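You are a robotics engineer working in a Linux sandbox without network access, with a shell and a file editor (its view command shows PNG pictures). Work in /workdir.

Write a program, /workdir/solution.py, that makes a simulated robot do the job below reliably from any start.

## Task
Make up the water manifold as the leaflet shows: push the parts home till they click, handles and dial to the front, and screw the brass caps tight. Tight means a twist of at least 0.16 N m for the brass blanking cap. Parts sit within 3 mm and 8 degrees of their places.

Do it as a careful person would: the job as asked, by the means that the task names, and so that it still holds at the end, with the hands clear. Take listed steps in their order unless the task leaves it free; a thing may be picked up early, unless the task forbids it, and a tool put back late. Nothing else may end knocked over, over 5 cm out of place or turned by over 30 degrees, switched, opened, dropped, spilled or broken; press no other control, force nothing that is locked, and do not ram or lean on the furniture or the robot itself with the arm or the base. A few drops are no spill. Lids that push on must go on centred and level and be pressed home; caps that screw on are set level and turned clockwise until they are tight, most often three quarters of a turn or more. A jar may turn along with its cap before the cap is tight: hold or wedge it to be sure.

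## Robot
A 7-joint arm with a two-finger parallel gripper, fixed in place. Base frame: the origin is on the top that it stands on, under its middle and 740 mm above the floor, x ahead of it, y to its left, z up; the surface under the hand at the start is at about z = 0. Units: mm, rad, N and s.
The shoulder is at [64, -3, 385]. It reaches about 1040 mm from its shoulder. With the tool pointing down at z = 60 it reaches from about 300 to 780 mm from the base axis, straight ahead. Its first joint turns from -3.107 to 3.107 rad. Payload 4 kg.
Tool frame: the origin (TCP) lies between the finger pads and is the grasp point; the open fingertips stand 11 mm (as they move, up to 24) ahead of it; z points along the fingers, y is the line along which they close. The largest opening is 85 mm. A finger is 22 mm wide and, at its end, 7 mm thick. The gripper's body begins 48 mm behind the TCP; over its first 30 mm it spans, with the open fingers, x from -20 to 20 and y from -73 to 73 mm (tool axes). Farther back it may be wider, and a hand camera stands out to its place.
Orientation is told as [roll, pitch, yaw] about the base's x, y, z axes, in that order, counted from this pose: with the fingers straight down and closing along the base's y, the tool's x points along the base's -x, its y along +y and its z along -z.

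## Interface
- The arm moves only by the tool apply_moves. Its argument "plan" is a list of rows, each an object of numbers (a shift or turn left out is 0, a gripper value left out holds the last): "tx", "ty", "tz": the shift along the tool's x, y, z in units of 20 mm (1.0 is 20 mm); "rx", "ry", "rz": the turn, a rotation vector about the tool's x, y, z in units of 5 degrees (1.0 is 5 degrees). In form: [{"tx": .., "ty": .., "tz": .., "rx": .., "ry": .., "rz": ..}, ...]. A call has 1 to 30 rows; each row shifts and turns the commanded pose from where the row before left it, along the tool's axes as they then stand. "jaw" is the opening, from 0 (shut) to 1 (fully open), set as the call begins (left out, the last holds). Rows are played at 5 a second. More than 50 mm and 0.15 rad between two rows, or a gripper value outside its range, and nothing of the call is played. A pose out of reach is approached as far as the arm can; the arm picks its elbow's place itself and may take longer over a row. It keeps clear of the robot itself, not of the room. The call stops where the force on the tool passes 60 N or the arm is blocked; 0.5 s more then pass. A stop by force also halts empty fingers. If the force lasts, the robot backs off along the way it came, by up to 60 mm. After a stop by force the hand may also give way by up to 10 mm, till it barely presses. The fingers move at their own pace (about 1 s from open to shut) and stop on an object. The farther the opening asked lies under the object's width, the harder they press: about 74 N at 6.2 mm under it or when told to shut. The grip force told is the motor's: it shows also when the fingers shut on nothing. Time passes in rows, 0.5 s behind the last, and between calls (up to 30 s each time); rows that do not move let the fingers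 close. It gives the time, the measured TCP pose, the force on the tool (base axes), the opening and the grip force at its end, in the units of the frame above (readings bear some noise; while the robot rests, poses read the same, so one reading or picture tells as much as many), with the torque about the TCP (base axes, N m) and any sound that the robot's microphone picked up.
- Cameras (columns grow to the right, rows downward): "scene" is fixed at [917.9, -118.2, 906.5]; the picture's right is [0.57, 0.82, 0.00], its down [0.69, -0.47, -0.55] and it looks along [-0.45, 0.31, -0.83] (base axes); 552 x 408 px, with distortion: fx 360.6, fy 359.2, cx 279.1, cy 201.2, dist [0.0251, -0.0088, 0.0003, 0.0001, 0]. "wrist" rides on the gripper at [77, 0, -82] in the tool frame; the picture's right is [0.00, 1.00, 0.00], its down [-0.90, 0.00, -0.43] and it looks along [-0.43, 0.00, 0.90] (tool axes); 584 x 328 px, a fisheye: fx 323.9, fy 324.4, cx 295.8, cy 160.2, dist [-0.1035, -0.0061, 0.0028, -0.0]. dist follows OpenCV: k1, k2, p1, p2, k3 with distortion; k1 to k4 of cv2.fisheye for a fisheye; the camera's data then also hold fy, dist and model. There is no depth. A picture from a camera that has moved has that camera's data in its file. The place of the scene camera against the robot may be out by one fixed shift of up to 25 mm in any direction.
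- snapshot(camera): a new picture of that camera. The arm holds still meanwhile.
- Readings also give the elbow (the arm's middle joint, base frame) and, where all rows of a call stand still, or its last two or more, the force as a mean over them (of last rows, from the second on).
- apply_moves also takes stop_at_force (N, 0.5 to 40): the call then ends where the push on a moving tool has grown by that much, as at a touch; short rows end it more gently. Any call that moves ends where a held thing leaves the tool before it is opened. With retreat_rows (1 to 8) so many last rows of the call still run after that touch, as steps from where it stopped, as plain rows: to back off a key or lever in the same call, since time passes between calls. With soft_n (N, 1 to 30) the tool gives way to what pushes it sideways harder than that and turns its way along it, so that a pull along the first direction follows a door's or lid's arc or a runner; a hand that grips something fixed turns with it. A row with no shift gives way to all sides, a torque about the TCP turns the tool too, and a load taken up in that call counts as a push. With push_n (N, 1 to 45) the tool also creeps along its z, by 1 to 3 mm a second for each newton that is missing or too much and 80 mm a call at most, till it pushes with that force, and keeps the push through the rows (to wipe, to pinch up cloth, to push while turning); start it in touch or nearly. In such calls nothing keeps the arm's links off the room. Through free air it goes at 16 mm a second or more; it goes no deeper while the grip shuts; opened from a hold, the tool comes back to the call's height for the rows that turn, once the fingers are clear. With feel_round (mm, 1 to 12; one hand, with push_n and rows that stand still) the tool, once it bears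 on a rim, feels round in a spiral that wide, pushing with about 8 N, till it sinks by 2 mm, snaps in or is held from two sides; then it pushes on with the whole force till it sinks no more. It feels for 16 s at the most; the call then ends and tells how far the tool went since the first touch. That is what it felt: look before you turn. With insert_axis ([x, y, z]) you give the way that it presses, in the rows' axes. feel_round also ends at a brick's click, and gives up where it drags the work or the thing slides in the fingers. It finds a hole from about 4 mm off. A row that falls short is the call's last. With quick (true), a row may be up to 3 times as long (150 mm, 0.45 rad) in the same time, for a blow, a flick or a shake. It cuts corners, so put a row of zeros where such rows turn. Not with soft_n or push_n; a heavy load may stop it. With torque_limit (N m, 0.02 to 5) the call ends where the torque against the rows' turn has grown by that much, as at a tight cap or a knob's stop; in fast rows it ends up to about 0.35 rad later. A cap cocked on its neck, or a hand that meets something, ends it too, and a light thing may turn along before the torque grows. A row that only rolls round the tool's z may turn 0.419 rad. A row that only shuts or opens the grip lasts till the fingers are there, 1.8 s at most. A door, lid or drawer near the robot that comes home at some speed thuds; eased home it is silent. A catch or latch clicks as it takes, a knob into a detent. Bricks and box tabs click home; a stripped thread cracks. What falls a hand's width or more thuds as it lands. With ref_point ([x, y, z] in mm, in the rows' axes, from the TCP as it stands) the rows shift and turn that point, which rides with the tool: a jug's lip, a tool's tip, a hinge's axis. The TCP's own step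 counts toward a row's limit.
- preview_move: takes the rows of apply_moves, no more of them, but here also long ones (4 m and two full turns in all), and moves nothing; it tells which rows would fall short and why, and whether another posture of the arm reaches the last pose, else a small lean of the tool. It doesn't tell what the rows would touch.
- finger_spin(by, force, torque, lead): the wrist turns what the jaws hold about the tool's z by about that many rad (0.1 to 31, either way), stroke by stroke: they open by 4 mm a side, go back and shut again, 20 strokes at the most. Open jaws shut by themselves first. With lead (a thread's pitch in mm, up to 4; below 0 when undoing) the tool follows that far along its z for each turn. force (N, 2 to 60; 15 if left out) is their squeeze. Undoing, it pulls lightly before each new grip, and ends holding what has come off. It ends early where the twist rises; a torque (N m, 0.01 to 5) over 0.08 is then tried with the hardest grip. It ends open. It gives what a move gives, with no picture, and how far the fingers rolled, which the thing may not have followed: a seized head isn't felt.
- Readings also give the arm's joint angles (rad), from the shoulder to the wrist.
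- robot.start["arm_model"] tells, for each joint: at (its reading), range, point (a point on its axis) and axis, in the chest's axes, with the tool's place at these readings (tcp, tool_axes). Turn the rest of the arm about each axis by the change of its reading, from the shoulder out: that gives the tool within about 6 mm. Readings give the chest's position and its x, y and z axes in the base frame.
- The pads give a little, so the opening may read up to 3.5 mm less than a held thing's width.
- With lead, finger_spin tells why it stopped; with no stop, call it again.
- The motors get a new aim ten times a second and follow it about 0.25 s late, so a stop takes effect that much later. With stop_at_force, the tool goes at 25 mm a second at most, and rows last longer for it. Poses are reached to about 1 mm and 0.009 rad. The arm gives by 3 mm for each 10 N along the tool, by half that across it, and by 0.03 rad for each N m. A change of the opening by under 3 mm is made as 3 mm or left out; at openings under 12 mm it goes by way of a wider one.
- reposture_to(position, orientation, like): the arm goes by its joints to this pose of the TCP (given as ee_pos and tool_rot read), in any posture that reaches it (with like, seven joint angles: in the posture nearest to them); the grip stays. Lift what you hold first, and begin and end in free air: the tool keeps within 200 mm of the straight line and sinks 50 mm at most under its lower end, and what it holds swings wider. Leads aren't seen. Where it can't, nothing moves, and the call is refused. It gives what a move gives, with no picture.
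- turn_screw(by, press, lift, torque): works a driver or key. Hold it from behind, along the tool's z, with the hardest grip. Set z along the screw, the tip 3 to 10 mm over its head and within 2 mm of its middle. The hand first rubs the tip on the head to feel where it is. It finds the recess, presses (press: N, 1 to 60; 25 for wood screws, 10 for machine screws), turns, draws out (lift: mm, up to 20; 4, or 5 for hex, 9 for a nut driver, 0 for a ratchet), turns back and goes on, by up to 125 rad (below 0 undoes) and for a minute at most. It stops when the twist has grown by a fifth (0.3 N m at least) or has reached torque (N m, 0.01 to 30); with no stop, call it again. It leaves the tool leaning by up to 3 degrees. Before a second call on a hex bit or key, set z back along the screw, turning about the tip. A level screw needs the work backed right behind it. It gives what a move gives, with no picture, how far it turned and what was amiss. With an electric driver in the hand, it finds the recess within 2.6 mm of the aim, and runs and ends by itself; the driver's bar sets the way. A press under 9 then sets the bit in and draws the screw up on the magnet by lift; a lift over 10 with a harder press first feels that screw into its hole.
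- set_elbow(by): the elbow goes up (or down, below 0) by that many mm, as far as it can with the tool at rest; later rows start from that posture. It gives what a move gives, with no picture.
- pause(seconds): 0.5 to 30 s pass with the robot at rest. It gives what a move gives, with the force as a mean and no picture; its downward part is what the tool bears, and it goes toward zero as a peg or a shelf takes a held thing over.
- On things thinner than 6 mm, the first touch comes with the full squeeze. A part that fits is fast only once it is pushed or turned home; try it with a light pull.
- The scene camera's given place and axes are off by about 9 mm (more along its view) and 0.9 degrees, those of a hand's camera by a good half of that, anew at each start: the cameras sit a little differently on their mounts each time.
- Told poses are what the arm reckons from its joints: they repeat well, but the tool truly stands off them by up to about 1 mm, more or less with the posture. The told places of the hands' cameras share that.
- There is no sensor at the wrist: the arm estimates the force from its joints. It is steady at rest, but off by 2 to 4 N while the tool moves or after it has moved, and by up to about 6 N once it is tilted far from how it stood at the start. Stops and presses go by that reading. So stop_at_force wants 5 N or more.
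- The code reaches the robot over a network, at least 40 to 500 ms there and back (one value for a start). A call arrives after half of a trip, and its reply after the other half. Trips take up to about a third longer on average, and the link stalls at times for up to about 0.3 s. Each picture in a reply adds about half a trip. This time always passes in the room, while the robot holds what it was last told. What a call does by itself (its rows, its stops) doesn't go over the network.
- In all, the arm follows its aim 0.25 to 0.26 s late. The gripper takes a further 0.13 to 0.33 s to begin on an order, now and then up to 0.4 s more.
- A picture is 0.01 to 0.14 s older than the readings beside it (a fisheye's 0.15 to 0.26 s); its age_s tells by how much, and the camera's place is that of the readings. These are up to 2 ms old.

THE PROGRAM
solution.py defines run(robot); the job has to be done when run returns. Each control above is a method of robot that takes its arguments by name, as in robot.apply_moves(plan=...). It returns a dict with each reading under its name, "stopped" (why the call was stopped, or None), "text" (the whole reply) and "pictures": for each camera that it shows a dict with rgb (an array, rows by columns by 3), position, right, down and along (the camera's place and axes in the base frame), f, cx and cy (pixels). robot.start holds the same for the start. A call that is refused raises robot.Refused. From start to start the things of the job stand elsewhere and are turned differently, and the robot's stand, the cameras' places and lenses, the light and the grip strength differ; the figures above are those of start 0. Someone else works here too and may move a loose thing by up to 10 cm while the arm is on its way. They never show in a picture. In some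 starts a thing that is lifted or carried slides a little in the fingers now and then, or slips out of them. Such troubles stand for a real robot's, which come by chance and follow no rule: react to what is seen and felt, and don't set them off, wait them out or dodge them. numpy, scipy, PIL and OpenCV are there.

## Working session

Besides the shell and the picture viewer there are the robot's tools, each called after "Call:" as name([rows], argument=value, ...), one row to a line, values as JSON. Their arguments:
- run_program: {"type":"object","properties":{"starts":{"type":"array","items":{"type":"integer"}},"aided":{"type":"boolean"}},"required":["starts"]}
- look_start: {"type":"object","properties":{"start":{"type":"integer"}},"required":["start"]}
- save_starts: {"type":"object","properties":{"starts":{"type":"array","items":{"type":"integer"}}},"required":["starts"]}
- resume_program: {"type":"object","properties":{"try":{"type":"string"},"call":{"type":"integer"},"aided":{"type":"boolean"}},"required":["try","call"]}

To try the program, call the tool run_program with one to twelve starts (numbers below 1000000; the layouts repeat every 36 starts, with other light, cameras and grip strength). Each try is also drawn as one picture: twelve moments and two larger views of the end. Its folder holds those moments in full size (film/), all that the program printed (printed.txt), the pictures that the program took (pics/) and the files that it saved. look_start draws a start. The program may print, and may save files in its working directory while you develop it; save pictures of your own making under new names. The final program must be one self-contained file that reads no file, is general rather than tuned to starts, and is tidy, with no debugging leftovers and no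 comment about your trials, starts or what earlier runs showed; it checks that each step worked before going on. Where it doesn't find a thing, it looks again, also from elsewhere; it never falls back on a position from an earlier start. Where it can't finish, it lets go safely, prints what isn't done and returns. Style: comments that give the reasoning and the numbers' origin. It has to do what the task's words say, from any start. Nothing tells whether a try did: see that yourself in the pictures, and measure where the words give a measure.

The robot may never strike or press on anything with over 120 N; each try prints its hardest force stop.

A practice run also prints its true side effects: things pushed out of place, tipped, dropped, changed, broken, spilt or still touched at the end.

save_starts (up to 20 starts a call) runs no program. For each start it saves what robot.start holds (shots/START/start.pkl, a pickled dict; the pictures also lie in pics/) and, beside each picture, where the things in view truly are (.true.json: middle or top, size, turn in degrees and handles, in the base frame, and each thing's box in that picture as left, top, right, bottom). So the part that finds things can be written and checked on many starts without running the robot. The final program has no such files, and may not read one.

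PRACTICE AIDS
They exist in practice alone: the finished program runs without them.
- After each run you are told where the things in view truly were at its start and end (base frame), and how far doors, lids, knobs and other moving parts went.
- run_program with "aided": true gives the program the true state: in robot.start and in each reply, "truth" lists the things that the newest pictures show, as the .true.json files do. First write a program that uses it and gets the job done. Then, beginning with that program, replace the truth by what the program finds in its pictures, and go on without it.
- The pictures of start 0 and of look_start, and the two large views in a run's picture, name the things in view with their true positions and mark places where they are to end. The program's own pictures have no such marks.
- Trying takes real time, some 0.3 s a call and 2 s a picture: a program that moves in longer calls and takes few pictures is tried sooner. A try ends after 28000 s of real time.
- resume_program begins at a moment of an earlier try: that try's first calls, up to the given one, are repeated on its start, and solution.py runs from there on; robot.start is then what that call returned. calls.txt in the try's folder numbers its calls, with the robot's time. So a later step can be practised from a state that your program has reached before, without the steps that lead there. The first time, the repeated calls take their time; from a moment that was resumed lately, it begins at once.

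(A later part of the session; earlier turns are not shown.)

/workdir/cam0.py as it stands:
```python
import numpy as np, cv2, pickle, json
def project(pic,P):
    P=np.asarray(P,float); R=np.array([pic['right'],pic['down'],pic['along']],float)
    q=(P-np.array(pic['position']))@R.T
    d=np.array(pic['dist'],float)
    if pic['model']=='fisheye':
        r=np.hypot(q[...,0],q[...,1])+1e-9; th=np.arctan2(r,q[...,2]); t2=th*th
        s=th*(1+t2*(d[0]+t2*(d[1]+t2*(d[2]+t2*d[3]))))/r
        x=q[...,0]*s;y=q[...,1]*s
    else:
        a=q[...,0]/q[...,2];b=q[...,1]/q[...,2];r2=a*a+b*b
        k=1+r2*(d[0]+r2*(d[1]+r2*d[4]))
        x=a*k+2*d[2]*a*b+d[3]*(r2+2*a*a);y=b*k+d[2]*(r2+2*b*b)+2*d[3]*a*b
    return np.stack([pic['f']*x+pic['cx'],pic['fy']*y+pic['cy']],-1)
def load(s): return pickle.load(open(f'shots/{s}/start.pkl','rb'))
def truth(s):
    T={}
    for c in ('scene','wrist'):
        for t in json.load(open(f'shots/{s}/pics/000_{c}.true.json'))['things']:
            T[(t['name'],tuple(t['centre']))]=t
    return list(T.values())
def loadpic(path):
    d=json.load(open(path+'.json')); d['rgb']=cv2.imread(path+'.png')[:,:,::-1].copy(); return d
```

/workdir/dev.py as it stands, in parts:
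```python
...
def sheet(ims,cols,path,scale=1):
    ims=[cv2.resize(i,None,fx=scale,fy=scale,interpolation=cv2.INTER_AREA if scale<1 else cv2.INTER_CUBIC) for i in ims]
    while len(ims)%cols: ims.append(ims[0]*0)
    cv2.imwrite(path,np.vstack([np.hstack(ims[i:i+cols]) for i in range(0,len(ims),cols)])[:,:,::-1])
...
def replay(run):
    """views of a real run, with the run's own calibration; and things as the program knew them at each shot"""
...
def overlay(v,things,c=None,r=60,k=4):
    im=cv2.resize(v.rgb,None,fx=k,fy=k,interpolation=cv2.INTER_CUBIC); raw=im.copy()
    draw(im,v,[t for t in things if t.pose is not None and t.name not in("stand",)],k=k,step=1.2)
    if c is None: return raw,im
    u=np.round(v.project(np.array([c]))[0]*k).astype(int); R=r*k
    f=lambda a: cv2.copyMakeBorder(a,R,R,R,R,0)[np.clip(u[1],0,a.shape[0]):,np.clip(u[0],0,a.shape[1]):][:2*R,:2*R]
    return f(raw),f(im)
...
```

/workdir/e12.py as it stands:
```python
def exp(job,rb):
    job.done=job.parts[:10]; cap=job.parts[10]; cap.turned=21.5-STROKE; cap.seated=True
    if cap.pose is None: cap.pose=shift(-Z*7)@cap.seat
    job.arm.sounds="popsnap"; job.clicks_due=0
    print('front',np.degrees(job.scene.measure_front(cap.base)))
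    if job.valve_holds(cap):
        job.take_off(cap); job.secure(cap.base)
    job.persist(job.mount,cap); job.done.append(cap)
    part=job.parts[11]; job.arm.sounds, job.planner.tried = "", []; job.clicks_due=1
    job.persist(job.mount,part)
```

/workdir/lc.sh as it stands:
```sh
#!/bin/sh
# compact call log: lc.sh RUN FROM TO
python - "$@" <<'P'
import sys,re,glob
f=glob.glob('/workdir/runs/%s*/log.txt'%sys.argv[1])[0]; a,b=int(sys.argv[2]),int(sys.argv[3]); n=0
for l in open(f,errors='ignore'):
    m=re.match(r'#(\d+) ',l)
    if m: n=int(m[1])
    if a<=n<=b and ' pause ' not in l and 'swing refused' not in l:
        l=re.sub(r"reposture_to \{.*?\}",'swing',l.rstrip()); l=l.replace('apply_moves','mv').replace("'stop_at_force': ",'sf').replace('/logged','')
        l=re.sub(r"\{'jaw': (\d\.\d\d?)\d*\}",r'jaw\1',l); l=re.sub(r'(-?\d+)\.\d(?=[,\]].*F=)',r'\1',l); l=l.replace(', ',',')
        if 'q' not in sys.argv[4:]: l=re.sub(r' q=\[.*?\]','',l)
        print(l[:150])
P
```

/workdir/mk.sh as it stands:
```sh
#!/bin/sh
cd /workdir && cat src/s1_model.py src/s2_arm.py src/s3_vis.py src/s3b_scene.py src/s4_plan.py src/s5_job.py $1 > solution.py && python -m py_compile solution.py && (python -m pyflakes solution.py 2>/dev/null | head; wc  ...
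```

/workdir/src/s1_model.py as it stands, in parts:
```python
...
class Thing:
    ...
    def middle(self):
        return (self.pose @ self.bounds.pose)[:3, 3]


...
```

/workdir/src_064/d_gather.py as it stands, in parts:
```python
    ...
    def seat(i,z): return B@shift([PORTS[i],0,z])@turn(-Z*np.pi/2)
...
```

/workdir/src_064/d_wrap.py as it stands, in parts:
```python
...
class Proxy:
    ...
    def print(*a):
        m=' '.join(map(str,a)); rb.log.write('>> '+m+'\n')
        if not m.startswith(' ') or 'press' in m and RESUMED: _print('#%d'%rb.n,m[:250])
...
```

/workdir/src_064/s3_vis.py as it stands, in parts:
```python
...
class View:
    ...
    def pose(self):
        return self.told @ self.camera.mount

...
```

```bash
cd /workdir && grep -n "finger_spin" runs/064_start232/calls.txt | cut -c1-160; sed -n 775,792p runs/064_start232/calls.txt; ./lc.sh 064_start232 860 900 | cut -c1-170 | grep -v swing
```

```text
550:550 1232.2 s finger_spin
664:664 1534.9 s finger_spin
780:780 1837.1 s finger_spin
871:871 2050.6 s finger_spin
875:875 2063.3 s finger_spin
879:879 2076.2 s finger_spin
883:883 2089.0 s finger_spin
887:887 2110.2 s finger_spin
775 1824.6 s apply_moves
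776 1827.6 s reposture_to
777 1828.8 s apply_moves
778 1831.8 s reposture_to
779 1833.2 s apply_moves
780 1837.1 s finger_spin
781 1838.5 s apply_moves
782 1839.5 s apply_moves
783 1841.1 s apply_moves
784 1843.5 s reposture_to
785 1844.7 s pause
786 1844.8 s snapshot
787 1848.5 s reposture_to
788 1851.8 s reposture_to
789 1852.9 s pause
790 1853.0 s snapshot
791 1858.6 s reposture_to
792 1862.0 s reposture_to
#860 2017.5 mv2 {sf9} p=[506,-204,203] F=[2.9,-2.0,1.3] w=42.9
#862 2024.5 mv1 jaw0.34 p=[506,-205,203] F=[1.5,-2.4,0.2] w=31.2
#863 2025.7 mv1 jaw0.49 p=[506,-205,203] F=[1.7,-2.5,0.2] w=42.4
#865 2032.3 mv1 jaw0.34 p=[506,-204,203] F=[4.1,-0.9,-0.6] w=31.2
#866 2033.5 mv1 jaw0.49 p=[505,-205,202] F=[2.1,-1.6,-0.4] w=42.4
#868 2036.3 mv1 jaw0.34 p=[506,-204,203] F=[1.1,-1.8,-0.3] w=31.2
#870 2039.9 mv1 jaw0.49 p=[506,-205,202] F=[0.0,-0.6,0.5] w=42.4
#872 2043.8 mv1 jaw0.34 p=[506,-204,202] F=[0.4,-0.9,1.2] w=31.2
#873 2050.6 finger_spin {'by': 1,'torque': 0,'lead': 2} p=[506,-204,202] F=[2.5,-1.8,1.4] w=47.3
#874 2051.8 mv1 jaw0.49 p=[506,-204,202] F=[2.4,-1.8,1.3] w=42.1
#876 2056.9 mv1 jaw0.34 p=[506,-204,202] F=[1.4,-0.9,0.7] w=30.7
#877 2063.3 finger_spin {'by': 1,'torque': 0,'lead': 2} p=[506,-204,202] F=[0.9,-0.1,1.0] w=46.0
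#878 2064.7 mv1 jaw0.49 p=[506,-204,202] F=[0.9,-0.1,0.9] w=42.1
#880 2069.7 mv1 jaw0.34 p=[506,-204,202] F=[1.8,-0.9,0.9] w=31.2
#881 2076.2 finger_spin {'by': 1,'torque': 0,'lead': 2} p=[506,-204,202] F=[2.9,0.8,0.6] w=46.8
#882 2077.2 mv1 jaw0.49 p=[506,-204,202] F=[2.9,0.8,0.5] w=42.1
#884 2082.6 mv1 jaw0.34 p=[506,-204,203] F=[1.4,-0.7,0.7] w=31.7
#885 2089.0 finger_spin {'by': 1,'torque': 0,'lead': 2} p=[506,-204,202] F=[2.7,-0.8,0.8] w=47.3
#886 2090.2 mv1 jaw0.49 p=[506,-204,202] F=[2.6,-0.8,0.8] w=42.4
#888 2095.6 mv1 jaw0.34 p=[506,-205,203] F=[1.9,0.6,-0.2] w=31.7
#889 2110.2 finger_spin {'by': 1,'torque': 0,'lead': 2} p=[506,-205,202] F=[2.6,-1.2,0.6] w=46.8  the twist at the wrist rose to the torque asked for
#890 2111.2 mv1 jaw0.49 p=[506,-205,202] F=[2.5,-1.3,0.7] w=42.1
#891 2112.2 mv2  p=[506,-204,240] F=[1.5,0.0,-1.1] w=42.1
#892 2114.0 mv1 jaw1.0 p=[506,-205,240] F=[1.5,-0.2,-1.0] w=84.8
#895 snapshot 75 looks_at_seat
#899 snapshot 76 looks_at_seat
```

```bash
cd /workdir && export OMP_NUM_THREADS=1 OPENBLAS_NUM_THREADS=1 && python mkres.py 064_start232 792 e12.py | cut -c1-200
```

```text
CompletedProcess(args=['/workdir/mk.sh', '/tmp/res.py'], returncode=0, stdout='2295 solution.py\n', stderr='')
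```

Call:
resume_program(try="064_start232", call=790)

```text
start 232: the program ran to its end; ended at 2816 s after 383 calls; force stops 0; side effects: none; picture: runs/065_start232/film.png
truly, at the start (base frame, mm): long copper pipe middle [303.0, 119.0, 54.0], turned -45.0 degrees; short copper pipe middle [404.0, 17.0, 39.0], turned -45.0 degrees; long copper pipe middle [337.0, 85.0, 54.0], turned -45.0 degrees; short copper pipe middle [371.0, 51.0, 39.0], turned -45.0 degrees; blue service valve middle [454.0, -283.0, 14.0], turned 48.0 degrees; red service valve middle [601.0, -360.0, 14.0], turned 70.0 degrees; green service valve middle [670.0, -239.0, 14.0], turned 30.0 degrees; brass blanking cap middle [646.0, -307.0, 9.0], turned -58.0 degrees; brass blanking cap middle [790.0, -341.0, 9.0], turned -44.0 degrees; brass blanking cap middle [766.0, -537.0, 9.0], turned -74.0 degrees; straight coupler middle [259.0, 81.0, 13.0], turned 94.0 degrees; test gauge middle [346.0, -175.0, 12.0], turned -99.0 degrees
truly, at the end (base frame, mm): long copper pipe middle [506.0, -205.0, 97.0], turned -103.0 degrees; long copper pipe middle [413.0, -112.0, 97.0], turned -81.0 degrees; short copper pipe middle [460.0, -158.0, 82.0], turned -75.0 degrees; blue service valve middle [408.0, -116.0, 153.0], turned -45.0 degrees; red service valve middle [455.0, -163.0, 123.0], turned -43.0 degrees; green service valve middle [502.0, -210.0, 153.0], turned -43.0 degrees; brass blanking cap middle [460.0, -158.0, 154.0], turned 131.0 degrees; brass blanking cap middle [413.0, -112.0, 184.0], turned 164.0 degrees; brass blanking cap middle [506.0, -205.0, 184.0], turned 47.0 degrees; straight coupler middle [553.0, -252.0, 117.0], turned -132.0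 degrees; test gauge middle [553.0, -252.0, 167.0], turned -47.0 degrees; manifold leaflet middle [723.0, -67.0, 133.0], turned -44.0 degrees
#800 front 1.8800177652730161
#1174 DONE t=2816 cpu=61 pics=25
```

```bash
cd /workdir && export OMP_NUM_THREADS=1 OPENBLAS_NUM_THREADS=1 && ./mk.sh && python lint.py | head; grep -n "lever up\|in_doubt\|push_n" src/s*.py | cut -c1-170; ./lc.sh 065_start232 800 1180 | grep -E ">>|pop|snap|finger_spin|push_n" | grep -v snapshot | cut -c1-150 | awk 'NR<4 || NR>28'; ./mk.sh src/d_wrap.py
```

```text
2230 solution.py
unused outline ring
unused distance points
unused __init__ rolls
unused clearance ignore
unused genexpr grow
unused refine across
unused refine turns
unused refine batch
unused __init__ corners
unused cover thing
src/s1_model.py:281:        self.in_doubt = False       # the last grip did not find it as it seemed to lie
src/s1_model.py:300:    rests = {"lying": lying(68, 13.8, 3), "rolled over": lying(68, 13.8, 177), "lever up": lying(68, 13.8, 90),
src/s2_arm.py:229:        elif "push_n" in options:
src/s3b_scene.py:216:                if part.in_doubt or self.leans(part) or not self.lies_plainly(part):
src/s5_job.py:129:        part.in_doubt = True
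src/s5_job.py:146:        self.held, part.pose, part.seated, part.in_doubt = (part, hold), None, False, False
src/s5_job.py:185:            arm.play([arm.pose] * 5, push_n=10, feel_round=6, insert_axis=(-arm.pose[2, :3]).tolist())
src/s5_job.py:388:            arm.play([arm.pose] * 2 + straight(arm.pose, hold.tool, 30), push_n=12)
>> front 1.8800177652730161
#816 1931.9 mv15 {'push_n': 12} p=[506,-205,203] F=[0.3,1.9,12.7] w=31.2
#821 1944.8 mv15 {'push_n': 12} p=[507,-205,203] F=[2.4,1.5,12.1] w=31.2
#951 2281.4 mv15 {'push_n': 12} p=[507,-205,202] F=[0.6,0.1,13.9] w=31.2
#956 2294.3 mv15 {'push_n': 12} p=[507,-205,202] F=[1.2,0.5,11.7] w=31.2
#1083 2627.1 finger_spin {'by': 1,'torque': 0,'lead': 2} p=[506,-204,203] F=[4.2,-0.6,1.3] w=46.8  the twist at the wrist rose to the torque asked for
#1165 2800.6 mv2  p=[552,-252,239] F=[0.4,0.5,26.0] w=0.0 snap
>> DONE t=2816 cpu=61 pics=25
2272 solution.py
```

Call:
run_program(starts=[226,232,234,235,236,237,238,239,240,241])

```text
start 226: the program ran to its end; ended at 2108 s after 888 calls; force stops 0; side effects: none; picture: runs/066_start226/film.png
truly, at the start (base frame, mm): long copper pipe middle [649.0, 228.0, 54.0], turned -135.0 degrees; short copper pipe middle [547.0, 126.0, 39.0], turned -135.0 degrees; long copper pipe middle [615.0, 194.0, 54.0], turned -135.0 degrees; short copper pipe middle [581.0, 160.0, 39.0], turned -135.0 degrees; blue service valve middle [219.0, -350.0, 14.0], turned -103.0 degrees; green service valve middle [410.0, -20.0, 14.0], turned -132.0 degrees; brass blanking cap middle [209.0, -133.0, 9.0], turned -180.0 degrees; brass blanking cap middle [299.0, -208.0, 9.0], turned -126.0 degrees; brass blanking cap middle [6.0, -245.0, 9.0], turned 145.0 degrees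; straight coupler middle [534.0, 36.0, 13.0], turned -95.0 degrees; test gauge middle [745.0, 84.0, 12.0], turned 108.0 degrees; manifold leaflet middle [529.0, -227.0, 133.0], turned -128.0 degrees
truly, at the end (base frame, mm): long copper pipe middle [325.0, 24.0, 97.0], turned -158.0 degrees; short copper pipe middle [372.0, 71.0, 82.0], turned -130.0 degrees; long copper pipe middle [419.0, 117.0, 97.0], turned -130.0 degrees; short copper pipe middle [279.0, -23.0, 82.0], turned 135.0 degrees; blue service valve middle [414.0, 122.0, 153.0], turned -135.0 degrees; red service valve middle [367.0, 76.0, 123.0], turned -138.0 degrees; green service valve middle [320.0, 29.0, 153.0], turned -134.0 degrees; brass blanking cap middle [419.0, 117.0, 184.0], turned 55.0 degrees; brass blanking cap middle [372.0, 71.0, 154.0], turned 113.0 degrees; brass blanking cap middle [325.0, 24.0, 184.0], turned 57.0 degrees; straight coupler middle [279.0, -23.0, 117.0], turned -74.0 degrees; test gauge middle [279.0, -23.0, 167.0], turned -135.0 degrees; manifold leaflet middle [529.0, -227.0, 133.0], turned -128.0 degrees
#309 trouble: the held thing left the tool; the commanded pose is now the measured one
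#336 trouble: stopped in row 6: the held thing left the tool; the commanded pose is now the measured one
#458 trouble: the cap has slid in the fingers
#813 trouble: the held thing left the tool; the commanded pose is now the measured one
#888 DONE t=2108 cpu=338 pics=95

start 232: the program ran to its end; ended at 2013 s after 857 calls; force stops 0; side effects: none; picture: runs/066_start232/film.png
truly, at the start (base frame, mm): long copper pipe middle [303.0, 119.0, 54.0], turned -45.0 degrees; short copper pipe middle [404.0, 17.0, 39.0], turned -45.0 degrees; long copper pipe middle [337.0, 85.0, 54.0], turned -45.0 degrees; short copper pipe middle [371.0, 51.0, 39.0], turned -45.0 degrees; blue service valve middle [454.0, -283.0, 14.0], turned 48.0 degrees; red service valve middle [601.0, -360.0, 14.0], turned 70.0 degrees; green service valve middle [670.0, -239.0, 14.0], turned 30.0 degrees; brass blanking cap middle [646.0, -307.0, 9.0], turned -58.0 degrees; brass blanking cap middle [790.0, -341.0, 9.0], turned -44.0 degrees; brass blanking cap middle [766.0, -537.0, 9.0], turned -74.0 degrees; straight coupler middle [259.0, 81.0, 13.0], turned 94.0 degrees; test gauge middle [346.0, -175.0, 12.0], turned -99.0 degrees
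truly, at the end (base frame, mm): long copper pipe middle [506.0, -205.0, 97.0], turned -87.0 degrees; short copper pipe middle [460.0, -158.0, 82.0], turned -69.0 degrees; long copper pipe middle [413.0, -112.0, 97.0], turned -77.0 degrees; blue service valve middle [408.0, -116.0, 153.0], turned -45.0 degrees; red service valve middle [455.0, -163.0, 123.0], turned -45.0 degrees; green service valve middle [502.0, -210.0, 153.0], turned -45.0 degrees; brass blanking cap middle [413.0, -112.0, 184.0], turned 126.0 degrees; brass blanking cap middle [460.0, -158.0, 154.0], turned 135.0 degrees; brass blanking cap middle [506.0, -205.0, 184.0], turned 128.0 degrees; straight coupler middle [553.0, -252.0, 117.0], turned -106.0 degrees; test gauge middle [553.0, -252.0, 167.0], turned -45.0 degrees; manifold leaflet middle [723.0, -67.0, 133.0], turned -44.0 degrees
#857 DONE t=2013 cpu=264 pics=76

start 234: the program ran to its end; ended at 1726 s after 725 calls; force stops 0; side effects: none; picture: runs/066_start234/film.png
truly, at the start (base frame, mm): long copper pipe middle [80.0, 298.0, 54.0], turned 0.0 degrees; short copper pipe middle [224.0, 298.0, 39.0], turned 0.0 degrees; long copper pipe middle [128.0, 298.0, 54.0], turned 0.0 degrees; short copper pipe middle [176.0, 298.0, 39.0], turned 0.0 degrees; blue service valve middle [520.0, -16.0, 14.0], turned 118.0 degrees; red service valve middle [640.0, 121.0, 14.0], turned 116.0 degrees; green service valve middle [581.0, 323.0, 14.0], turned 126.0 degrees; brass blanking cap middle [630.0, 200.0, 9.0], turned -51.0 degrees; brass blanking cap middle [751.0, 206.0, 9.0], turned -34.0 degrees; brass blanking cap middle [836.0, 183.0, 9.0], turned -21.0 degrees; straight coupler middle [271.0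, 356.0, 13.0], turned 88.0 degrees; test gauge middle [226.0, 74.0, 12.0], turned -4.0 degrees; manifold leaflet middle [440.0, 521.0, 133.0], turned 4.0 degrees
truly, at the end (base frame, mm): long copper pipe middle [321.0, 213.0, 97.0], turned -10.0 degrees; long copper pipe middle [453.0, 213.0, 97.0], turned -46.0 degrees; short copper pipe middle [387.0, 213.0, 82.0], turned -28.0 degrees; blue service valve middle [321.0, 206.0, 153.0], turned 3.0 degrees; red service valve middle [387.0, 206.0, 123.0], turned -1.0 degrees; green service valve middle [453.0, 206.0, 153.0], turned 0.0 degrees; brass blanking cap middle [387.0, 213.0, 154.0], turned 136.0 degrees; brass blanking cap middle [321.0, 213.0, 184.0], turned 173.0 degrees; brass blanking cap middle [453.0, 213.0, 184.0], turned 175.0 degrees; straight coupler middle [519.0, 213.0, 117.0], turned -83.0 degrees; test gauge middle [519.0, 213.0, 167.0], turned 2.0 degrees; manifold leaflet middle [440.0, 521.0, 133.0], turned 4.0 degrees
#725 DONE t=1725 cpu=201 pics=64

start 235: the program ran to its end; ended at 2093 s after 845 calls; force stops 0; side effects: none; picture: runs/066_start235/film.png
truly, at the start (base frame, mm): long copper pipe middle [197.0, 225.0, 54.0], turned -45.0 degrees; short copper pipe middle [298.0, 123.0, 39.0], turned -45.0 degrees; long copper pipe middle [230.0, 191.0, 54.0], turned -45.0 degrees; short copper pipe middle [264.0, 157.0, 39.0], turned -45.0 degrees; blue service valve middle [535.0, -441.0, 14.0], turned -159.0 degrees; red service valve middle [653.0, -410.0, 14.0], turned 143.0 degrees; green service valve middle [371.0, 39.0, 14.0], turned -137.0 degrees; brass blanking cap middle [552.0, -134.0, 9.0], turned 168.0 degrees; brass blanking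 cap middle [628.0, -287.0, 9.0], turned -70.0 degrees; brass blanking cap middle [721.0, -250.0, 9.0], turned -155.0 degrees; straight coupler middle [213.0, 275.0, 13.0], turned 33.0 degrees; test gauge middle [375.0, 226.0, 12.0], turned -4.0 degrees; manifold leaflet middle [613.0, 42.0, 133.0], turned -36.0 degrees
truly, at the end (base frame, mm): long copper pipe middle [307.0, -6.0, 97.0], turned -103.0 degrees; long copper pipe middle [400.0, -99.0, 97.0], turned -92.0 degrees; short copper pipe middle [354.0, -52.0, 82.0], turned -59.0 degrees; blue service valve middle [302.0, -11.0, 153.0], turned -43.0 degrees; red service valve middle [349.0, -57.0, 123.0], turned -42.0 degrees; green service valve middle [396.0, -104.0, 153.0], turned -44.0 degrees; brass blanking cap middle [400.0, -99.0, 184.0], turned -42.0 degrees; brass blanking cap middle [354.0, -52.0, 154.0], turned 124.0 degrees; straight coupler middle [447.0, -146.0, 117.0], turned -92.0 degrees; test gauge middle [447.0, -146.0, 167.0], turned -45.0 degrees; manifold leaflet middle [613.0, 42.0, 133.0], turned -36.0 degrees
#338 trouble: stopped in row 6: the held thing left the tool; the commanded pose is now the measured one
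#845 DONE t=2093 cpu=289 pics=83

start 236: the program ran to its end; ended at 1943 s after 797 calls; force stops 0; side effects: none; picture: runs/066_start236/film.png
truly, at the start (base frame, mm): long copper pipe middle [720.0, -198.0, 54.0], turned -180.0 degrees; short copper pipe middle [576.0, -198.0, 39.0], turned -180.0 degrees; long copper pipe middle [672.0, -198.0, 54.0], turned -180.0 degrees; short copper pipe middle [624.0, -198.0, 39.0], turned -180.0 degrees; blue service valve middle [218.0, -259.0, 14.0], turned 33.0 degrees; red service valve middle [167.0, -68.0, 14.0], turned 48.0 degrees; green service valve middle [323.0, 7.0, 14.0], turned -54.0 degrees; brass blanking cap middle [182.0, -164.0, 9.0], turned -146.0 degrees; brass blanking cap middle [39.0, -173.0, 9.0], turned 144.0 degrees; brass blanking cap middle [37.0, -292.0, 9.0], turned -107.0 degrees; straight coupler middle [501.0, 135.0, 13.0], turned 96.0 degrees; test gauge middle [602.0, -147.0, 12.0], turned 92.0 degrees; manifold leaflet middle [498.0, -380.0, 133.0], turned 173.0 degrees
truly, at the end (base frame, mm): long copper pipe middle [479.0, -113.0, 97.0], turned 170.0 degrees; short copper pipe middle [413.0, -113.0, 82.0], turned 180.0 degrees; long copper pipe middle [347.0, -113.0, 97.0], turned 166.0 degrees; blue service valve middle [479.0, -106.0, 153.0], turned -178.0 degrees; red service valve middle [413.0, -106.0, 123.0], turned -180.0 degrees; green service valve middle [347.0, -106.0, 153.0], turned 179.0 degrees; brass blanking cap middle [413.0, -113.0, 154.0], turned 93.0 degrees; brass blanking cap middle [479.0, -113.0, 184.0], turned 46.0 degrees; brass blanking cap middle [347.0, -113.0, 184.0], turned 153.0 degrees; straight coupler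 middle [281.0, -113.0, 117.0], turned -92.0 degrees; test gauge middle [281.0, -113.0, 167.0], turned -180.0 degrees; manifold leaflet middle [498.0, -380.0, 133.0], turned 173.0 degrees
#797 DONE t=1943 cpu=260 pics=73

start 237: the program ran to its end; ended at 1950 s after 782 calls; force stops 0; side effects: none; picture: runs/066_start237/film.png
truly, at the start (base frame, mm): long copper pipe middle [649.0, 228.0, 54.0], turned -135.0 degrees; short copper pipe middle [547.0, 126.0, 39.0], turned -135.0 degrees; long copper pipe middle [615.0, 194.0, 54.0], turned -135.0 degrees; short copper pipe middle [581.0, 160.0, 39.0], turned -135.0 degrees; red service valve middle [157.0, 125.0, 14.0], turned 146.0 degrees; green service valve middle [109.0, -254.0, 14.0], turned -166.0 degrees; brass blanking cap middle [275.0, -157.0, 9.0], turned -132.0 degrees; brass blanking cap middle [121.0, -158.0, 9.0], turned -166.0 degrees; brass blanking cap middle [145.0, -440.0, 9.0], turned 66.0 degrees; straight coupler middle [320.0, 292.0, 13.0], turned 127.0 degrees; test gauge middle [705.0, 60.0, 12.0], turned -68.0 degrees
truly, at the end (base frame, mm): long copper pipe middle [325.0, 24.0, 97.0], turned -157.0 degrees; short copper pipe middle [372.0, 71.0, 82.0], turned -134.0 degrees; long copper pipe middle [419.0, 117.0, 97.0], turned -124.0 degrees; short copper pipe middle [279.0, -23.0, 82.0], turned 146.0 degrees; blue service valve middle [414.0, 122.0, 153.0], turned -135.0 degrees; red service valve middle [367.0, 75.0, 123.0], turned -133.0 degrees; green service valve middle [321.0, 29.0, 153.0], turned -135.0 degrees; brass blanking cap middle [372.0, 71.0, 154.0], turned 93.0 degrees; brass blanking cap middle [419.0, 117.0, 184.0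], turned 110.0 degrees; brass blanking cap middle [325.0, 24.0, 184.0], turned -36.0 degrees; straight coupler middle [279.0, -23.0, 117.0], turned -98.0 degrees; test gauge middle [279.0, -23.0, 167.0], turned -134.0 degrees; manifold leaflet middle [535.0, -184.0, 133.0], turned -125.0 degrees
#782 DONE t=1950 cpu=272 pics=74

start 238: the program ran to its end; ended at 2303 s after 967 calls; force stops 0; side effects: none; picture: runs/066_start238/film.png
truly, at the start (base frame, mm): long copper pipe middle [298.0, 20.0, 54.0], turned -90.0 degrees; short copper pipe middle [298.0, -124.0, 39.0], turned -90.0 degrees; long copper pipe middle [298.0, -28.0, 54.0], turned -90.0 degrees; short copper pipe middle [298.0, -76.0, 39.0], turned -90.0 degrees; blue service valve middle [340.0, -617.0, 14.0], turned -136.0 degrees; red service valve middle [129.0, -385.0, 14.0], turned -16.0 degrees; green service valve middle [6.0, -723.0, 14.0], turned -120.0 degrees; brass blanking cap middle [157.0, -541.0, 9.0], turned -44.0 degrees; brass blanking cap middle [191.0, -610.0, 9.0], turned -125.0 degrees; brass blanking cap middle [217.0, -705.0, 9.0], turned -98.0 degrees; straight coupler middle [351.0, 175.0, 13.0], turned -149.0 degrees; test gauge middle [469.0, -45.0, 12.0], turned -29.0 degrees
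truly, at the end (base frame, mm): long copper pipe middle [213.0, -353.0, 97.0], turned -157.0 degrees; long copper pipe middle [213.0, -221.0, 97.0], turned -143.0 degrees; short copper pipe middle [213.0, -287.0, 82.0], turned -146.0 degrees; blue service valve middle [206.0, -221.0, 153.0], turned -89.0 degrees; red service valve middle [206.0, -287.0, 123.0], turned -90.0 degrees; green service valve middle [206.0, -353.0, 153.0], turned -88.0 degrees; brass blanking cap middle [213.0, -287.0, 154.0], turned 114.0 degrees; brass blanking cap middle [213.0, -221.0, 184.0], turned 88.0 degrees; brass blanking cap middle [213.0, -353.0, 184.0], turned 91.0 degrees; straight coupler middle [213.0, -419.0, 117.0], turned 135.0 degrees; test gauge middle [213.0, -419.0, 167.0], turned -90.0 degrees; manifold leaflet middle [537.0, -343.0, 133.0], turned -88.0 degrees
#378 trouble: the held thing left the tool; the commanded pose is now the measured one
#521 trouble: the cap does not show on its valve
#659 trouble: the jaws closed to 0 mm, which is not the cap
#967 DONE t=2302 cpu=318 pics=103

start 239: the program ran to its end; ended at 1991 s after 785 calls; force stops 0; side effects: none; picture: runs/066_start239/film.png
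truly, at the start (base frame, mm): long copper pipe middle [267.0, 154.0, 54.0], turned -45.0 degrees; short copper pipe middle [369.0, 52.0, 39.0], turned -45.0 degrees; long copper pipe middle [301.0, 120.0, 54.0], turned -45.0 degrees; short copper pipe middle [335.0, 86.0, 39.0], turned -45.0 degrees; blue service valve middle [606.0, -494.0, 14.0], turned 10.0 degrees; red service valve middle [664.0, -608.0, 14.0], turned 121.0 degrees; green service valve middle [524.0, -44.0, 14.0], turned -59.0 degrees; brass blanking cap middle [611.0, -110.0, 9.0], turned -133.0 degrees; brass blanking cap middle [670.0, -440.0, 9.0], turned -55.0 degrees; brass blanking cap middle [677.0, -344.0, 9.0], turned 156.0 degrees; straight coupler middle [398.0, -277.0, 13.0], turned 5.0 degrees; test gauge middle [334.0, 213.0, 12.0], turned -137.0 degrees; manifold leaflet middle [722.0, 14.0, 133.0], turned -38.0 degrees
truly, at the end (base frame, mm): long copper pipe middle [378.0, -76.0, 97.0], turned -101.0 degrees; long copper pipe middle [471.0, -170.0, 97.0], turned -103.0 degrees; short copper pipe middle [424.0, -123.0, 82.0], turned -62.0 degrees; blue service valve middle [373.0, -81.0, 153.0], turned -44.0 degrees; red service valve middle [419.0, -128.0, 123.0], turned -47.0 degrees; green service valve middle [466.0, -174.0, 153.0], turned -44.0 degrees; brass blanking cap middle [424.0, -123.0, 154.0], turned 136.0 degrees; brass blanking cap middle [555.0, -89.0, 9.0], turned 107.0 degrees; straight coupler middle [518.0, -216.0, 117.0], turned -127.0 degrees; test gauge middle [518.0, -216.0, 167.0], turned -45.0 degrees; manifold leaflet middle [722.0, 14.0, 133.0], turned -38.0 degrees
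#785 DONE t=1990 cpu=274 pics=70

start 240: the program ran to its end; ended at 1789 s after 772 calls; force stops 0; side effects: none; picture: runs/066_start240/film.png
truly, at the start (base frame, mm): long copper pipe middle [80.0, 298.0, 54.0], turned 0.0 degrees; short copper pipe middle [224.0, 298.0, 39.0], turned 0.0 degrees; long copper pipe middle [128.0, 298.0, 54.0], turned 0.0 degrees; short copper pipe middle [176.0, 298.0, 39.0], turned 0.0 degrees; blue service valve middle [782.0, 4.0, 14.0], turned 158.0 degrees; red service valve middle [780.0, 177.0, 14.0], turned 166.0 degrees; green service valve middle [575.0, 123.0, 14.0], turned -129.0 degrees; brass blanking cap middle [605.0, 310.0, 9.0], turned -11.0 degrees; brass blanking cap middle [701.0, 266.0, 9.0], turned 20.0 degrees; brass blanking cap middle [886.0, 267.0, 9.0], turned 153.0 degrees; straight coupler middle [216.0, 92.0, 13.0], turned -52.0 degrees; test gauge middle [67.0, 423.0, 12.0], turned 19.0 degrees; manifold leaflet middle [463.0, 483.0, 133.0], turned -3.0 degrees
truly, at the end (base frame, mm): 
#772 DONE t=1788 cpu=219 pics=70

start 241: the program ran to its end; ended at 1859 s after 762 calls; force stops 0; side effects: none; picture: runs/066_start241/film.png
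truly, at the start (base frame, mm): long copper pipe middle [649.0, 228.0, 54.0], turned -135.0 degrees; short copper pipe middle [547.0, 126.0, 39.0], turned -135.0 degrees; long copper pipe middle [615.0, 194.0, 54.0], turned -135.0 degrees; short copper pipe middle [581.0, 160.0, 39.0], turned -135.0 degrees; blue service valve middle [200.0, -72.0, 15.0], turned 32.0 degrees; red service valve middle [146.0, -321.0, 14.0], turned -169.0 degrees; green service valve middle [372.0, -77.0, 14.0], turned 131.0 degrees; brass blanking cap middle [289.0, -220.0, 9.0], turned -61.0 degrees; brass blanking cap middle [129.0, -213.0, 9.0], turned 158.0 degrees; brass blanking cap middle [36.0, -306.0, 9.0], turned -154.0 degrees; straight coupler middle [570.0, 291.0, 13.0], turned 14.0 degrees; test gauge middle [640.0, 78.0, 12.0], turned -174.0 degrees; manifold leaflet middle [516.0, -232.0, 133.0], turned -130.0 degrees
truly, at the end (base frame, mm): long copper pipe middle [419.0, 117.0, 97.0], turned -128.0 degrees; long copper pipe middle [325.0, 24.0, 97.0], turned -145.0 degrees; short copper pipe middle [372.0, 71.0, 82.0], turned -137.0 degrees; blue service valve middle [414.0, 122.0, 153.0], turned -135.0 degrees; red service valve middle [367.0, 76.0, 123.0], turned -135.0 degrees; green service valve middle [320.0, 29.0, 153.0], turned -135.0 degrees; brass blanking cap middle [372.0, 71.0, 154.0], turned 179.0 degrees; brass blanking cap middle [486.0, -88.0, 9.0], turned 95.0 degrees; brass blanking cap middle [325.0, 24.0, 184.0], turned 111.0 degrees; straight coupler middle [279.0, -23.0, 117.0], turned -47.0 degrees; test gauge middle [279.0, -23.0, 167.0], turned -134.0 degrees; manifold leaflet middle [516.0, -232.0, 133.0], turned -130.0 degrees
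#762 DONE t=1858 cpu=244 pics=73
```

View /workdir/runs/066_start241/film.png

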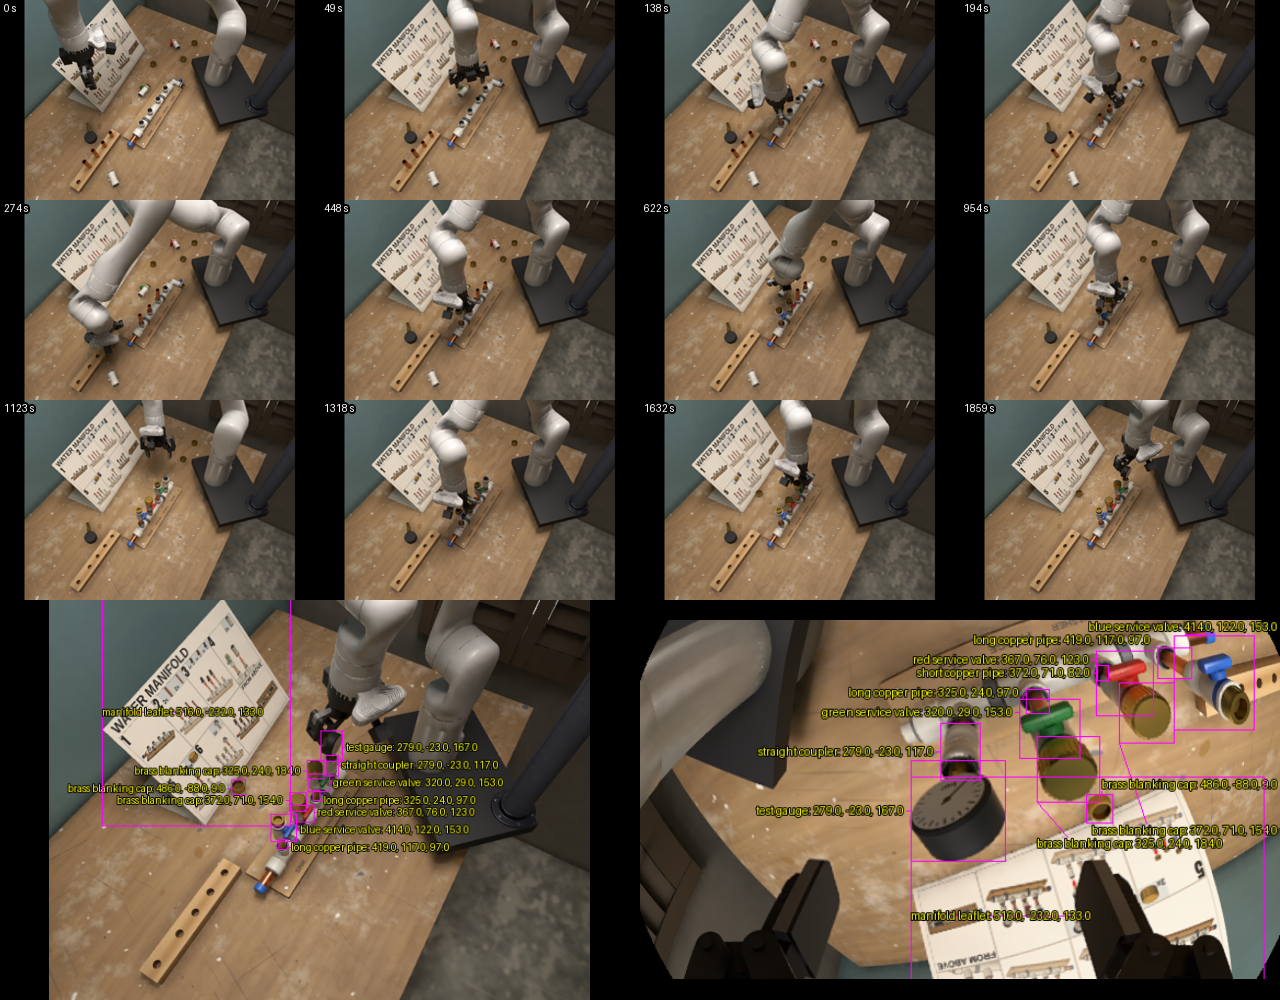

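```bash
cd /workdir; for s in 239 241; do echo == $s; ./lc.sh 066_start$s 380 800 | grep -E ">>|pop|snap|finger_spin|thud|jaw0.0" | cut -c1-150; done; ls runs/066_start241 runs/066_start241/film
```

```text
== 239
#435 1060.7 finger_spin {'by': 1,'torque': 0,'lead': 2} p=[424,-121,173] F=[-1.5,0.1,0.7] w=47.5  the twist at the wrist rose to the torque asked for
#442 snapshot 38 looks_at_seat
#445 snapshot 39 looks_at_seat
#448 snapshot 40 looks_at_seat
#452 snapshot 41 looks_at_seat
#457 snapshot 42 look_aslant
#460 snapshot 43 look_aslant
#463 snapshot 44 side_looks
#466 snapshot 45 side_looks
#470 snapshot 46 pick
#473 1141.0 mv1 jaw0.0 p=[611,-109,28] F=[-1.1,0.6,1.5] w=30.7
#475 snapshot 47 pick
#482 snapshot 48 set_cap
#555 1399.5 finger_spin {'by': 1,'torque': 0,'lead': 2} p=[377,-75,202] F=[-0.5,0.2,1.0] w=47.5  the twist at the wrist rose to the torque asked for
#561 snapshot 49 looks_at_seat
#564 snapshot 50 looks_at_seat
#567 snapshot 51 looks_at_seat
#570 snapshot 52 looks_at_seat
#573 snapshot 53 look_aslant
#576 snapshot 54 look_aslant
#580 snapshot 55 pick
#583 1465.9 mv1 jaw0.0 p=[678,-343,29] F=[-2.2,1.3,0.7] w=31.7
#585 snapshot 56 pick
#591 snapshot 57 set_cap
#664 1717.3 finger_spin {'by': 1,'torque': 0,'lead': 2} p=[471,-168,202] F=[-1.7,1.1,1.4] w=37.2  the twist at the wrist rose to the torque asked for
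#670 snapshot 58 looks_at_seat
#674 snapshot 59 looks_at_seat
#678 snapshot 60 looks_at_seat
#682 snapshot 61 looks_at_seat
#686 snapshot 62 look_aslant
#691 snapshot 63 pick
#694 1814.7 mv1 jaw0.0 p=[312,237,24] F=[-0.3,-0.4,1.8] w=49.9
#745 snapshot 64 looks_at_seat
#748 snapshot 65 looks_at_seat
#760 snapshot 66 looks_at_seat
#764 snapshot 67 looks_at_seat
#765 1949.2 mv1 jaw0.0 p=[444,-258,249] F=[-1.6,0.4,-0.6] w=0.0
#776 1971.2 mv2  p=[517,-216,239] F=[-3.6,-0.2,32.9] w=0.0 snap
#781 snapshot 68 looks_at_seat
#785 snapshot 69 looks_at_seat
>> DONE t=1990 cpu=274 pics=70
== 241
#380 snapshot 40 pick
#386 snapshot 41 set_cap
#459 1088.1 finger_spin {'by': 1,'torque': 0,'lead': 2} p=[371,71,172] F=[-1.1,0.3,0.7] w=46.0  the twist at the wrist rose to the torque asked for
#465 snapshot 42 looks_at_seat
#468 snapshot 43 looks_at_seat
#472 snapshot 44 looks_at_seat
#475 snapshot 45 looks_at_seat
#479 snapshot 46 look_aslant
#482 snapshot 47 look_aslant
#486 snapshot 48 pick
#489 1154.9 mv1 jaw0.0 p=[130,-217,28] F=[1.3,0.1,0.1] w=31.6
#491 snapshot 49 pick
#498 snapshot 50 set_cap
#501 1172.7 mv1 jaw0.52 p=[421,117,214] F=[-0.2,1.1,2.2] w=44.5 thud
#571 1393.3 finger_spin {'by': 1,'torque': 0,'lead': 2} p=[418,117,202] F=[0.2,-0.3,0.2] w=37.2  the twist at the wrist rose to the torque asked for
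#577 snapshot 51 looks_at_seat
#580 snapshot 52 looks_at_seat
#583 snapshot 53 looks_at_seat
#586 snapshot 54 looks_at_seat
#589 snapshot 55 looks_at_seat
#592 snapshot 56 looks_at_seat
#595 snapshot 57 looks_at_seat
#601 snapshot 58 look_aslant
#614 snapshot 59 look_aslant
#618 snapshot 60 pick
#621 1493.0 mv1 jaw0.0 p=[38,-310,28] F=[0.6,0.2,-0.1] w=31.2
#623 snapshot 61 pick
#630 snapshot 62 set_cap
#703 1737.2 finger_spin {'by': 1,'torque': 0,'lead': 2} p=[324,24,202] F=[0.4,0.0,0.8] w=47.6  the twist at the wrist rose to the torque asked for
#709 snapshot 63 looks_at_seat
#712 snapshot 64 looks_at_seat
#715 snapshot 65 looks_at_seat
#718 snapshot 66 looks_at_seat
#721 snapshot 67 look_aslant
#725 snapshot 68 pick
#728 1797.7 mv1 jaw0.0 p=[636,105,25] F=[-0.8,0.5,-0.3] w=50.1
#743 snapshot 69 looks_at_seat
#746 snapshot 70 looks_at_seat
#747 1832.2 mv1 jaw0.0 p=[292,17,277] F=[-1.1,-0.5,0.7] w=0.0
#754 1845.7 mv2  p=[277,-20,238] F=[1.6,-2.4,25.4] w=0.0 snap
#759 snapshot 71 looks_at_seat
#762 snapshot 72 looks_at_seat
>> DONE t=1858 cpu=244 pics=73
runs/066_start241:
calls.txt
data.pkl
film
film.png
log.txt
pics
printed.txt
solution.py

runs/066_start241/film:
00_0s.png
01_49s.png
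02_138s.png
03_194s.png
04_274s.png
05_448s.png
06_622s.png
07_954s.png
08_1123s.png
09_1318s.png
10_1632s.png
11_1859s.png
```

```bash
cd /workdir && ./lc.sh 066_start241 486 516 | cut -c1-150; ./lc.sh 066_start241 566 574 | cut -c1-150; echo; ./lc.sh 066_start239 580 608 | cut -c1-150; ./lc.sh 066_start239 660 666 | cut -c1-150; echo; grep -l "" runs/0[5-6]*/log.txt | while read f; do grep -H "finger_spin" $f | grep -E "w=3[0-9]\." | sed -E 's/ finger_spin.*w=/ w=/; s/q=\[.*\]//' | cut -c1-140; done
```

```text
#486 snapshot 48 pick
#487 1151.8 mv16 {sf9} p=[131,-221,39] F=[0.8,0.4,1.8] w=52.4
#488 1153.2 mv4 {sf9} p=[130,-217,28] F=[0.9,-0.1,0.2] w=52.4
#489 1154.9 mv1 jaw0.0 p=[130,-217,28] F=[1.3,0.1,0.1] w=31.6
#491 snapshot 49 pick
#492 1158.1 mv6 {sf25} p=[130,-217,58] F=[-0.1,1.8,0.2] w=31.6
#493 1161.0 swing p=[347,-143,131] F=[-0.5,1.8,-1.5] w=31.6
#494 1163.9 swing p=[422,119,255] F=[0.9,-0.3,-0.2] w=31.6
#495 1166.3 mv9 {sf7} p=[421,117,230] F=[-0.2,0.7,1.8] w=31.6
#496 1167.6 mv3 {sf7} p=[421,117,222] F=[0.3,0.2,-0.3] w=31.6
#498 snapshot 50 set_cap
#499 1170.2 mv2 {sf7} p=[422,118,216] F=[0.8,0.5,2.6] w=31.6
#500 1171.4 mv3 {sf6} p=[421,117,214] F=[0.3,1.0,2.4] w=31.6
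#501 1172.7 mv1 jaw0.52 p=[421,117,214] F=[-0.2,1.1,2.2] w=44.5 thud
#502 1173.8 mv2  p=[421,117,274] F=[0.9,0.5,-2.2] w=44.5
#503 1175.2 mv1 jaw0.49 p=[421,117,274] F=[0.4,0.5,-2.4] w=41.6
#504 1178.2 swing p=[418,116,240] F=[-0.4,2.2,0.3] w=41.6
#505 1180.1 mv6 {sf9} p=[418,117,213] F=[-1.2,1.8,0.5] w=41.6
#506 1181.3 mv3 {sf9} p=[417,116,202] F=[1.0,0.0,1.5] w=41.6
#507 1186.7 swing p=[418,117,202] F=[0.4,1.2,-0.9] w=41.6
#508 1187.9 mv1 jaw0.34 p=[418,116,202] F=[0.4,1.3,-1.0] w=29.6
#509 1189.3 mv1 jaw0.49 p=[418,116,202] F=[0.3,1.2,-1.0] w=42.4
#510 1194.8 swing p=[417,116,202] F=[0.3,1.5,1.6] w=42.4
#511 1196.0 mv1 jaw0.34 p=[417,116,202] F=[0.3,1.4,1.6] w=29.6
#512 1197.3 mv1 jaw0.49 p=[417,116,202] F=[0.5,1.1,1.5] w=42.4
#513 1198.2 swing p=[417,116,202] F=[0.5,1.4,1.6] w=42.4
#514 1199.6 mv1 jaw0.34 p=[417,116,202] F=[0.3,1.4,1.3] w=29.6
#515 1205.0 swing p=[418,116,202] F=[0.6,0.0,-0.7] w=29.6
#516 1206.2 mv1 jaw0.49 p=[418,116,202] F=[0.4,0.2,-0.9] w=42.4
#566 1372.5 mv1 jaw0.34 p=[417,116,202] F=[-1.8,0.5,1.5] w=29.6
#567 1375.6 swing p=[418,116,202] F=[0.4,0.7,-0.4] w=29.6
#568 1377.0 mv1 jaw0.49 p=[418,116,202] F=[0.3,0.5,-0.2] w=42.4
#569 1380.0 swing p=[418,116,202] F=[-0.5,1.4,-0.8] w=42.4
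#570 1381.3 mv1 jaw0.34 p=[418,116,202] F=[-0.5,1.3,-0.9] w=29.6
#571 1393.3 finger_spin {'by': 1,'torque': 0,'lead': 2} p=[418,117,202] F=[0.2,-0.3,0.2] w=37.2  the twist at the wrist rose to the torque asked for
#572 1394.3 mv1 jaw0.49 p=[418,117,202] F=[0.3,-0.3,0.1] w=42.4
#573 1395.3 mv2  p=[417,116,240] F=[-0.3,-0.1,-1.9] w=42.4
#574 1397.2 mv1 jaw1.0 p=[417,116,240] F=[-0.5,0.2,-1.9] w=85.2

#580 snapshot 55 pick
#581 1462.5 mv16 {sf9} p=[678,-343,40] F=[-1.5,-0.8,-0.8] w=52.3
#582 1464.1 mv4 {sf9} p=[678,-343,28] F=[-2.1,0.6,0.8] w=52.3
#583 1465.9 mv1 jaw0.0 p=[678,-343,29] F=[-2.2,1.3,0.7] w=31.7
#585 snapshot 56 pick
#586 1469.7 mv6 {sf25} p=[678,-343,59] F=[-1.9,-0.5,-1.2] w=31.7
#587 1473.8 swing p=[470,-169,256] F=[-0.5,-0.5,0.0] w=31.7
#588 1476.4 mv9 {sf7} p=[470,-169,231] F=[-1.7,0.5,0.6] w=31.7
#589 1477.9 mv3 {sf7} p=[469,-168,223] F=[-1.0,0.8,0.9] w=31.7
#591 snapshot 57 set_cap
#592 1481.1 mv2 {sf7} p=[471,-169,218] F=[-0.9,0.8,-0.3] w=31.7
#593 1482.5 mv3 {sf6} p=[469,-168,215] F=[-0.7,0.1,1.8] w=31.7
#594 1483.9 mv1 jaw0.52 p=[469,-169,214] F=[-0.8,0.6,0.6] w=44.4
#595 1485.2 mv2  p=[469,-168,274] F=[-1.2,1.6,0.2] w=44.4
#596 1486.8 mv1 jaw0.49 p=[469,-168,274] F=[-1.3,1.5,0.2] w=41.5
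#597 1490.6 swing p=[470,-168,239] F=[-1.1,0.6,1.5] w=41.5
#598 1492.7 mv6 {sf9} p=[470,-169,212] F=[-1.3,1.3,1.3] w=41.5
#599 1494.1 mv3 {sf9} p=[469,-168,202] F=[-0.8,0.6,1.6] w=41.5
#600 1499.6 swing p=[470,-168,202] F=[0.1,-0.1,2.2] w=41.5
#601 1501.0 mv1 jaw0.34 p=[470,-168,202] F=[0.1,-0.1,2.2] w=29.5
#602 1502.4 mv1 jaw0.49 p=[470,-168,202] F=[0.2,-0.1,2.2] w=42.5
#603 1508.0 swing p=[470,-168,203] F=[-0.9,-0.4,1.3] w=42.5
#604 1509.4 mv1 jaw0.34 p=[470,-168,203] F=[-0.9,-0.5,1.2] w=29.5
#605 1510.8 mv1 jaw0.49 p=[470,-168,202] F=[-0.9,-0.4,1.2] w=42.5
#606 1511.8 swing p=[470,-168,202] F=[-0.9,-0.5,1.2] w=42.5
#607 1513.3 mv1 jaw0.34 p=[470,-168,202] F=[-0.9,-0.3,1.1] w=29.5
#608 1518.7 swing p=[471,-168,202] F=[-2.9,-1.0,0.0] w=29.5
#660 1698.6 swing p=[471,-168,202] F=[-2.5,-0.4,0.2] w=29.5
#661 1700.2 mv1 jaw0.49 p=[471,-168,202] F=[-2.5,-0.4,0.2] w=42.5
#662 1703.4 swing p=[471,-168,202] F=[-1.7,0.0,0.1] w=42.5
#663 1704.8 mv1 jaw0.34 p=[471,-168,202] F=[-1.8,0.1,0.1] w=29.5
#664 1717.3 finger_spin {'by': 1,'torque': 0,'lead': 2} p=[471,-168,202] F=[-1.7,1.1,1.4] w=37.2  the twist at the wrist rose to the torque asked for
#665 1718.6 mv1 jaw0.49 p=[471,-168,202] F=[-1.8,1.0,1.5] w=42.0
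#666 1719.8 mv2  p=[471,-168,241] F=[-0.2,-1.0,-1.0] w=42.0

runs/064_start232/log.txt:#782 1837.1 w=32.0  pop it has come off its thread and is still held
runs/066_start239/log.txt:#664 1717.3 w=37.2   the twist at the wrist rose to the torque asked for
runs/066_start241/log.txt:#571 1393.3 w=37.2   the twist at the wrist rose to the torque asked for
```

```bash
cd /workdir && export OMP_NUM_THREADS=1 OPENBLAS_NUM_THREADS=1 && cat > t84.py <<'E'
from dev import *
ims=[]
for run,ii,k in (('066_start241',(46,47,48,49,50,51,52,53),9),('066_start239',(53,54,55,56,57,58,59,60),10)):
    d,cam,views,world=replay(run)
    for j,i in enumerate(ii):
        W=world(i); p=W[4+k]
        if j<3: c=p.middle
        elif j<5: c=views[i].told[:3,3]+views[i].told[:3,2]*125+views[i].told[:3,1]*25
        else: c=p.seat[:3,3]
        raw,im=overlay(views[i],[p] if p.pose is not None else [],c,r=65 if 3<=j<5 else 40,k=3)
        ims.append(cv2.resize(raw,(200,200)))
        print(run,i,views[i].label,None if p.pose is None else (p.middle.round(),p.pose[:3,2].round(1)))
sheet(ims,8,'v/a.png')
E
python t84.py
```

```text
066_start241 46 look_aslant/logged (array([ 130., -213.,    9.]), array([0., 0., 1.]))
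066_start241 47 look_aslant/logged (array([ 130., -213.,    9.]), array([0., 0., 1.]))
066_start241 48 pick/logged (array([ 129., -214.,    9.]), array([0., 0., 1.]))
066_start241 49 pick/logged (array([ 129., -214.,    9.]), array([0., 0., 1.]))
066_start241 50 set_cap/logged None
066_start241 51 looks_at_seat/logged (array([418., 117., 191.]), array([0., 0., 1.]))
066_start241 52 looks_at_seat/logged (array([418., 117., 191.]), array([0., 0., 1.]))
066_start241 53 looks_at_seat/logged (array([417., 118., 177.]), array([0., 0., 1.]))
066_start239 53 look_aslant/logged (array([ 676., -342.,    9.]), array([0., 0., 1.]))
066_start239 54 look_aslant/logged (array([ 676., -342.,    9.]), array([0., 0., 1.]))
066_start239 55 pick/logged (array([ 678., -343.,    9.]), array([0., 0., 1.]))
066_start239 56 pick/logged (array([ 678., -343.,    9.]), array([0., 0., 1.]))
066_start239 57 set_cap/logged None
066_start239 58 looks_at_seat/logged (array([ 470., -169.,  191.]), array([0., 0., 1.]))
066_start239 59 looks_at_seat/logged (array([ 470., -169.,  191.]), array([0., 0., 1.]))
066_start239 60 looks_at_seat/logged (array([ 470., -169.,  174.]), array([0., 0., 1.]))
```

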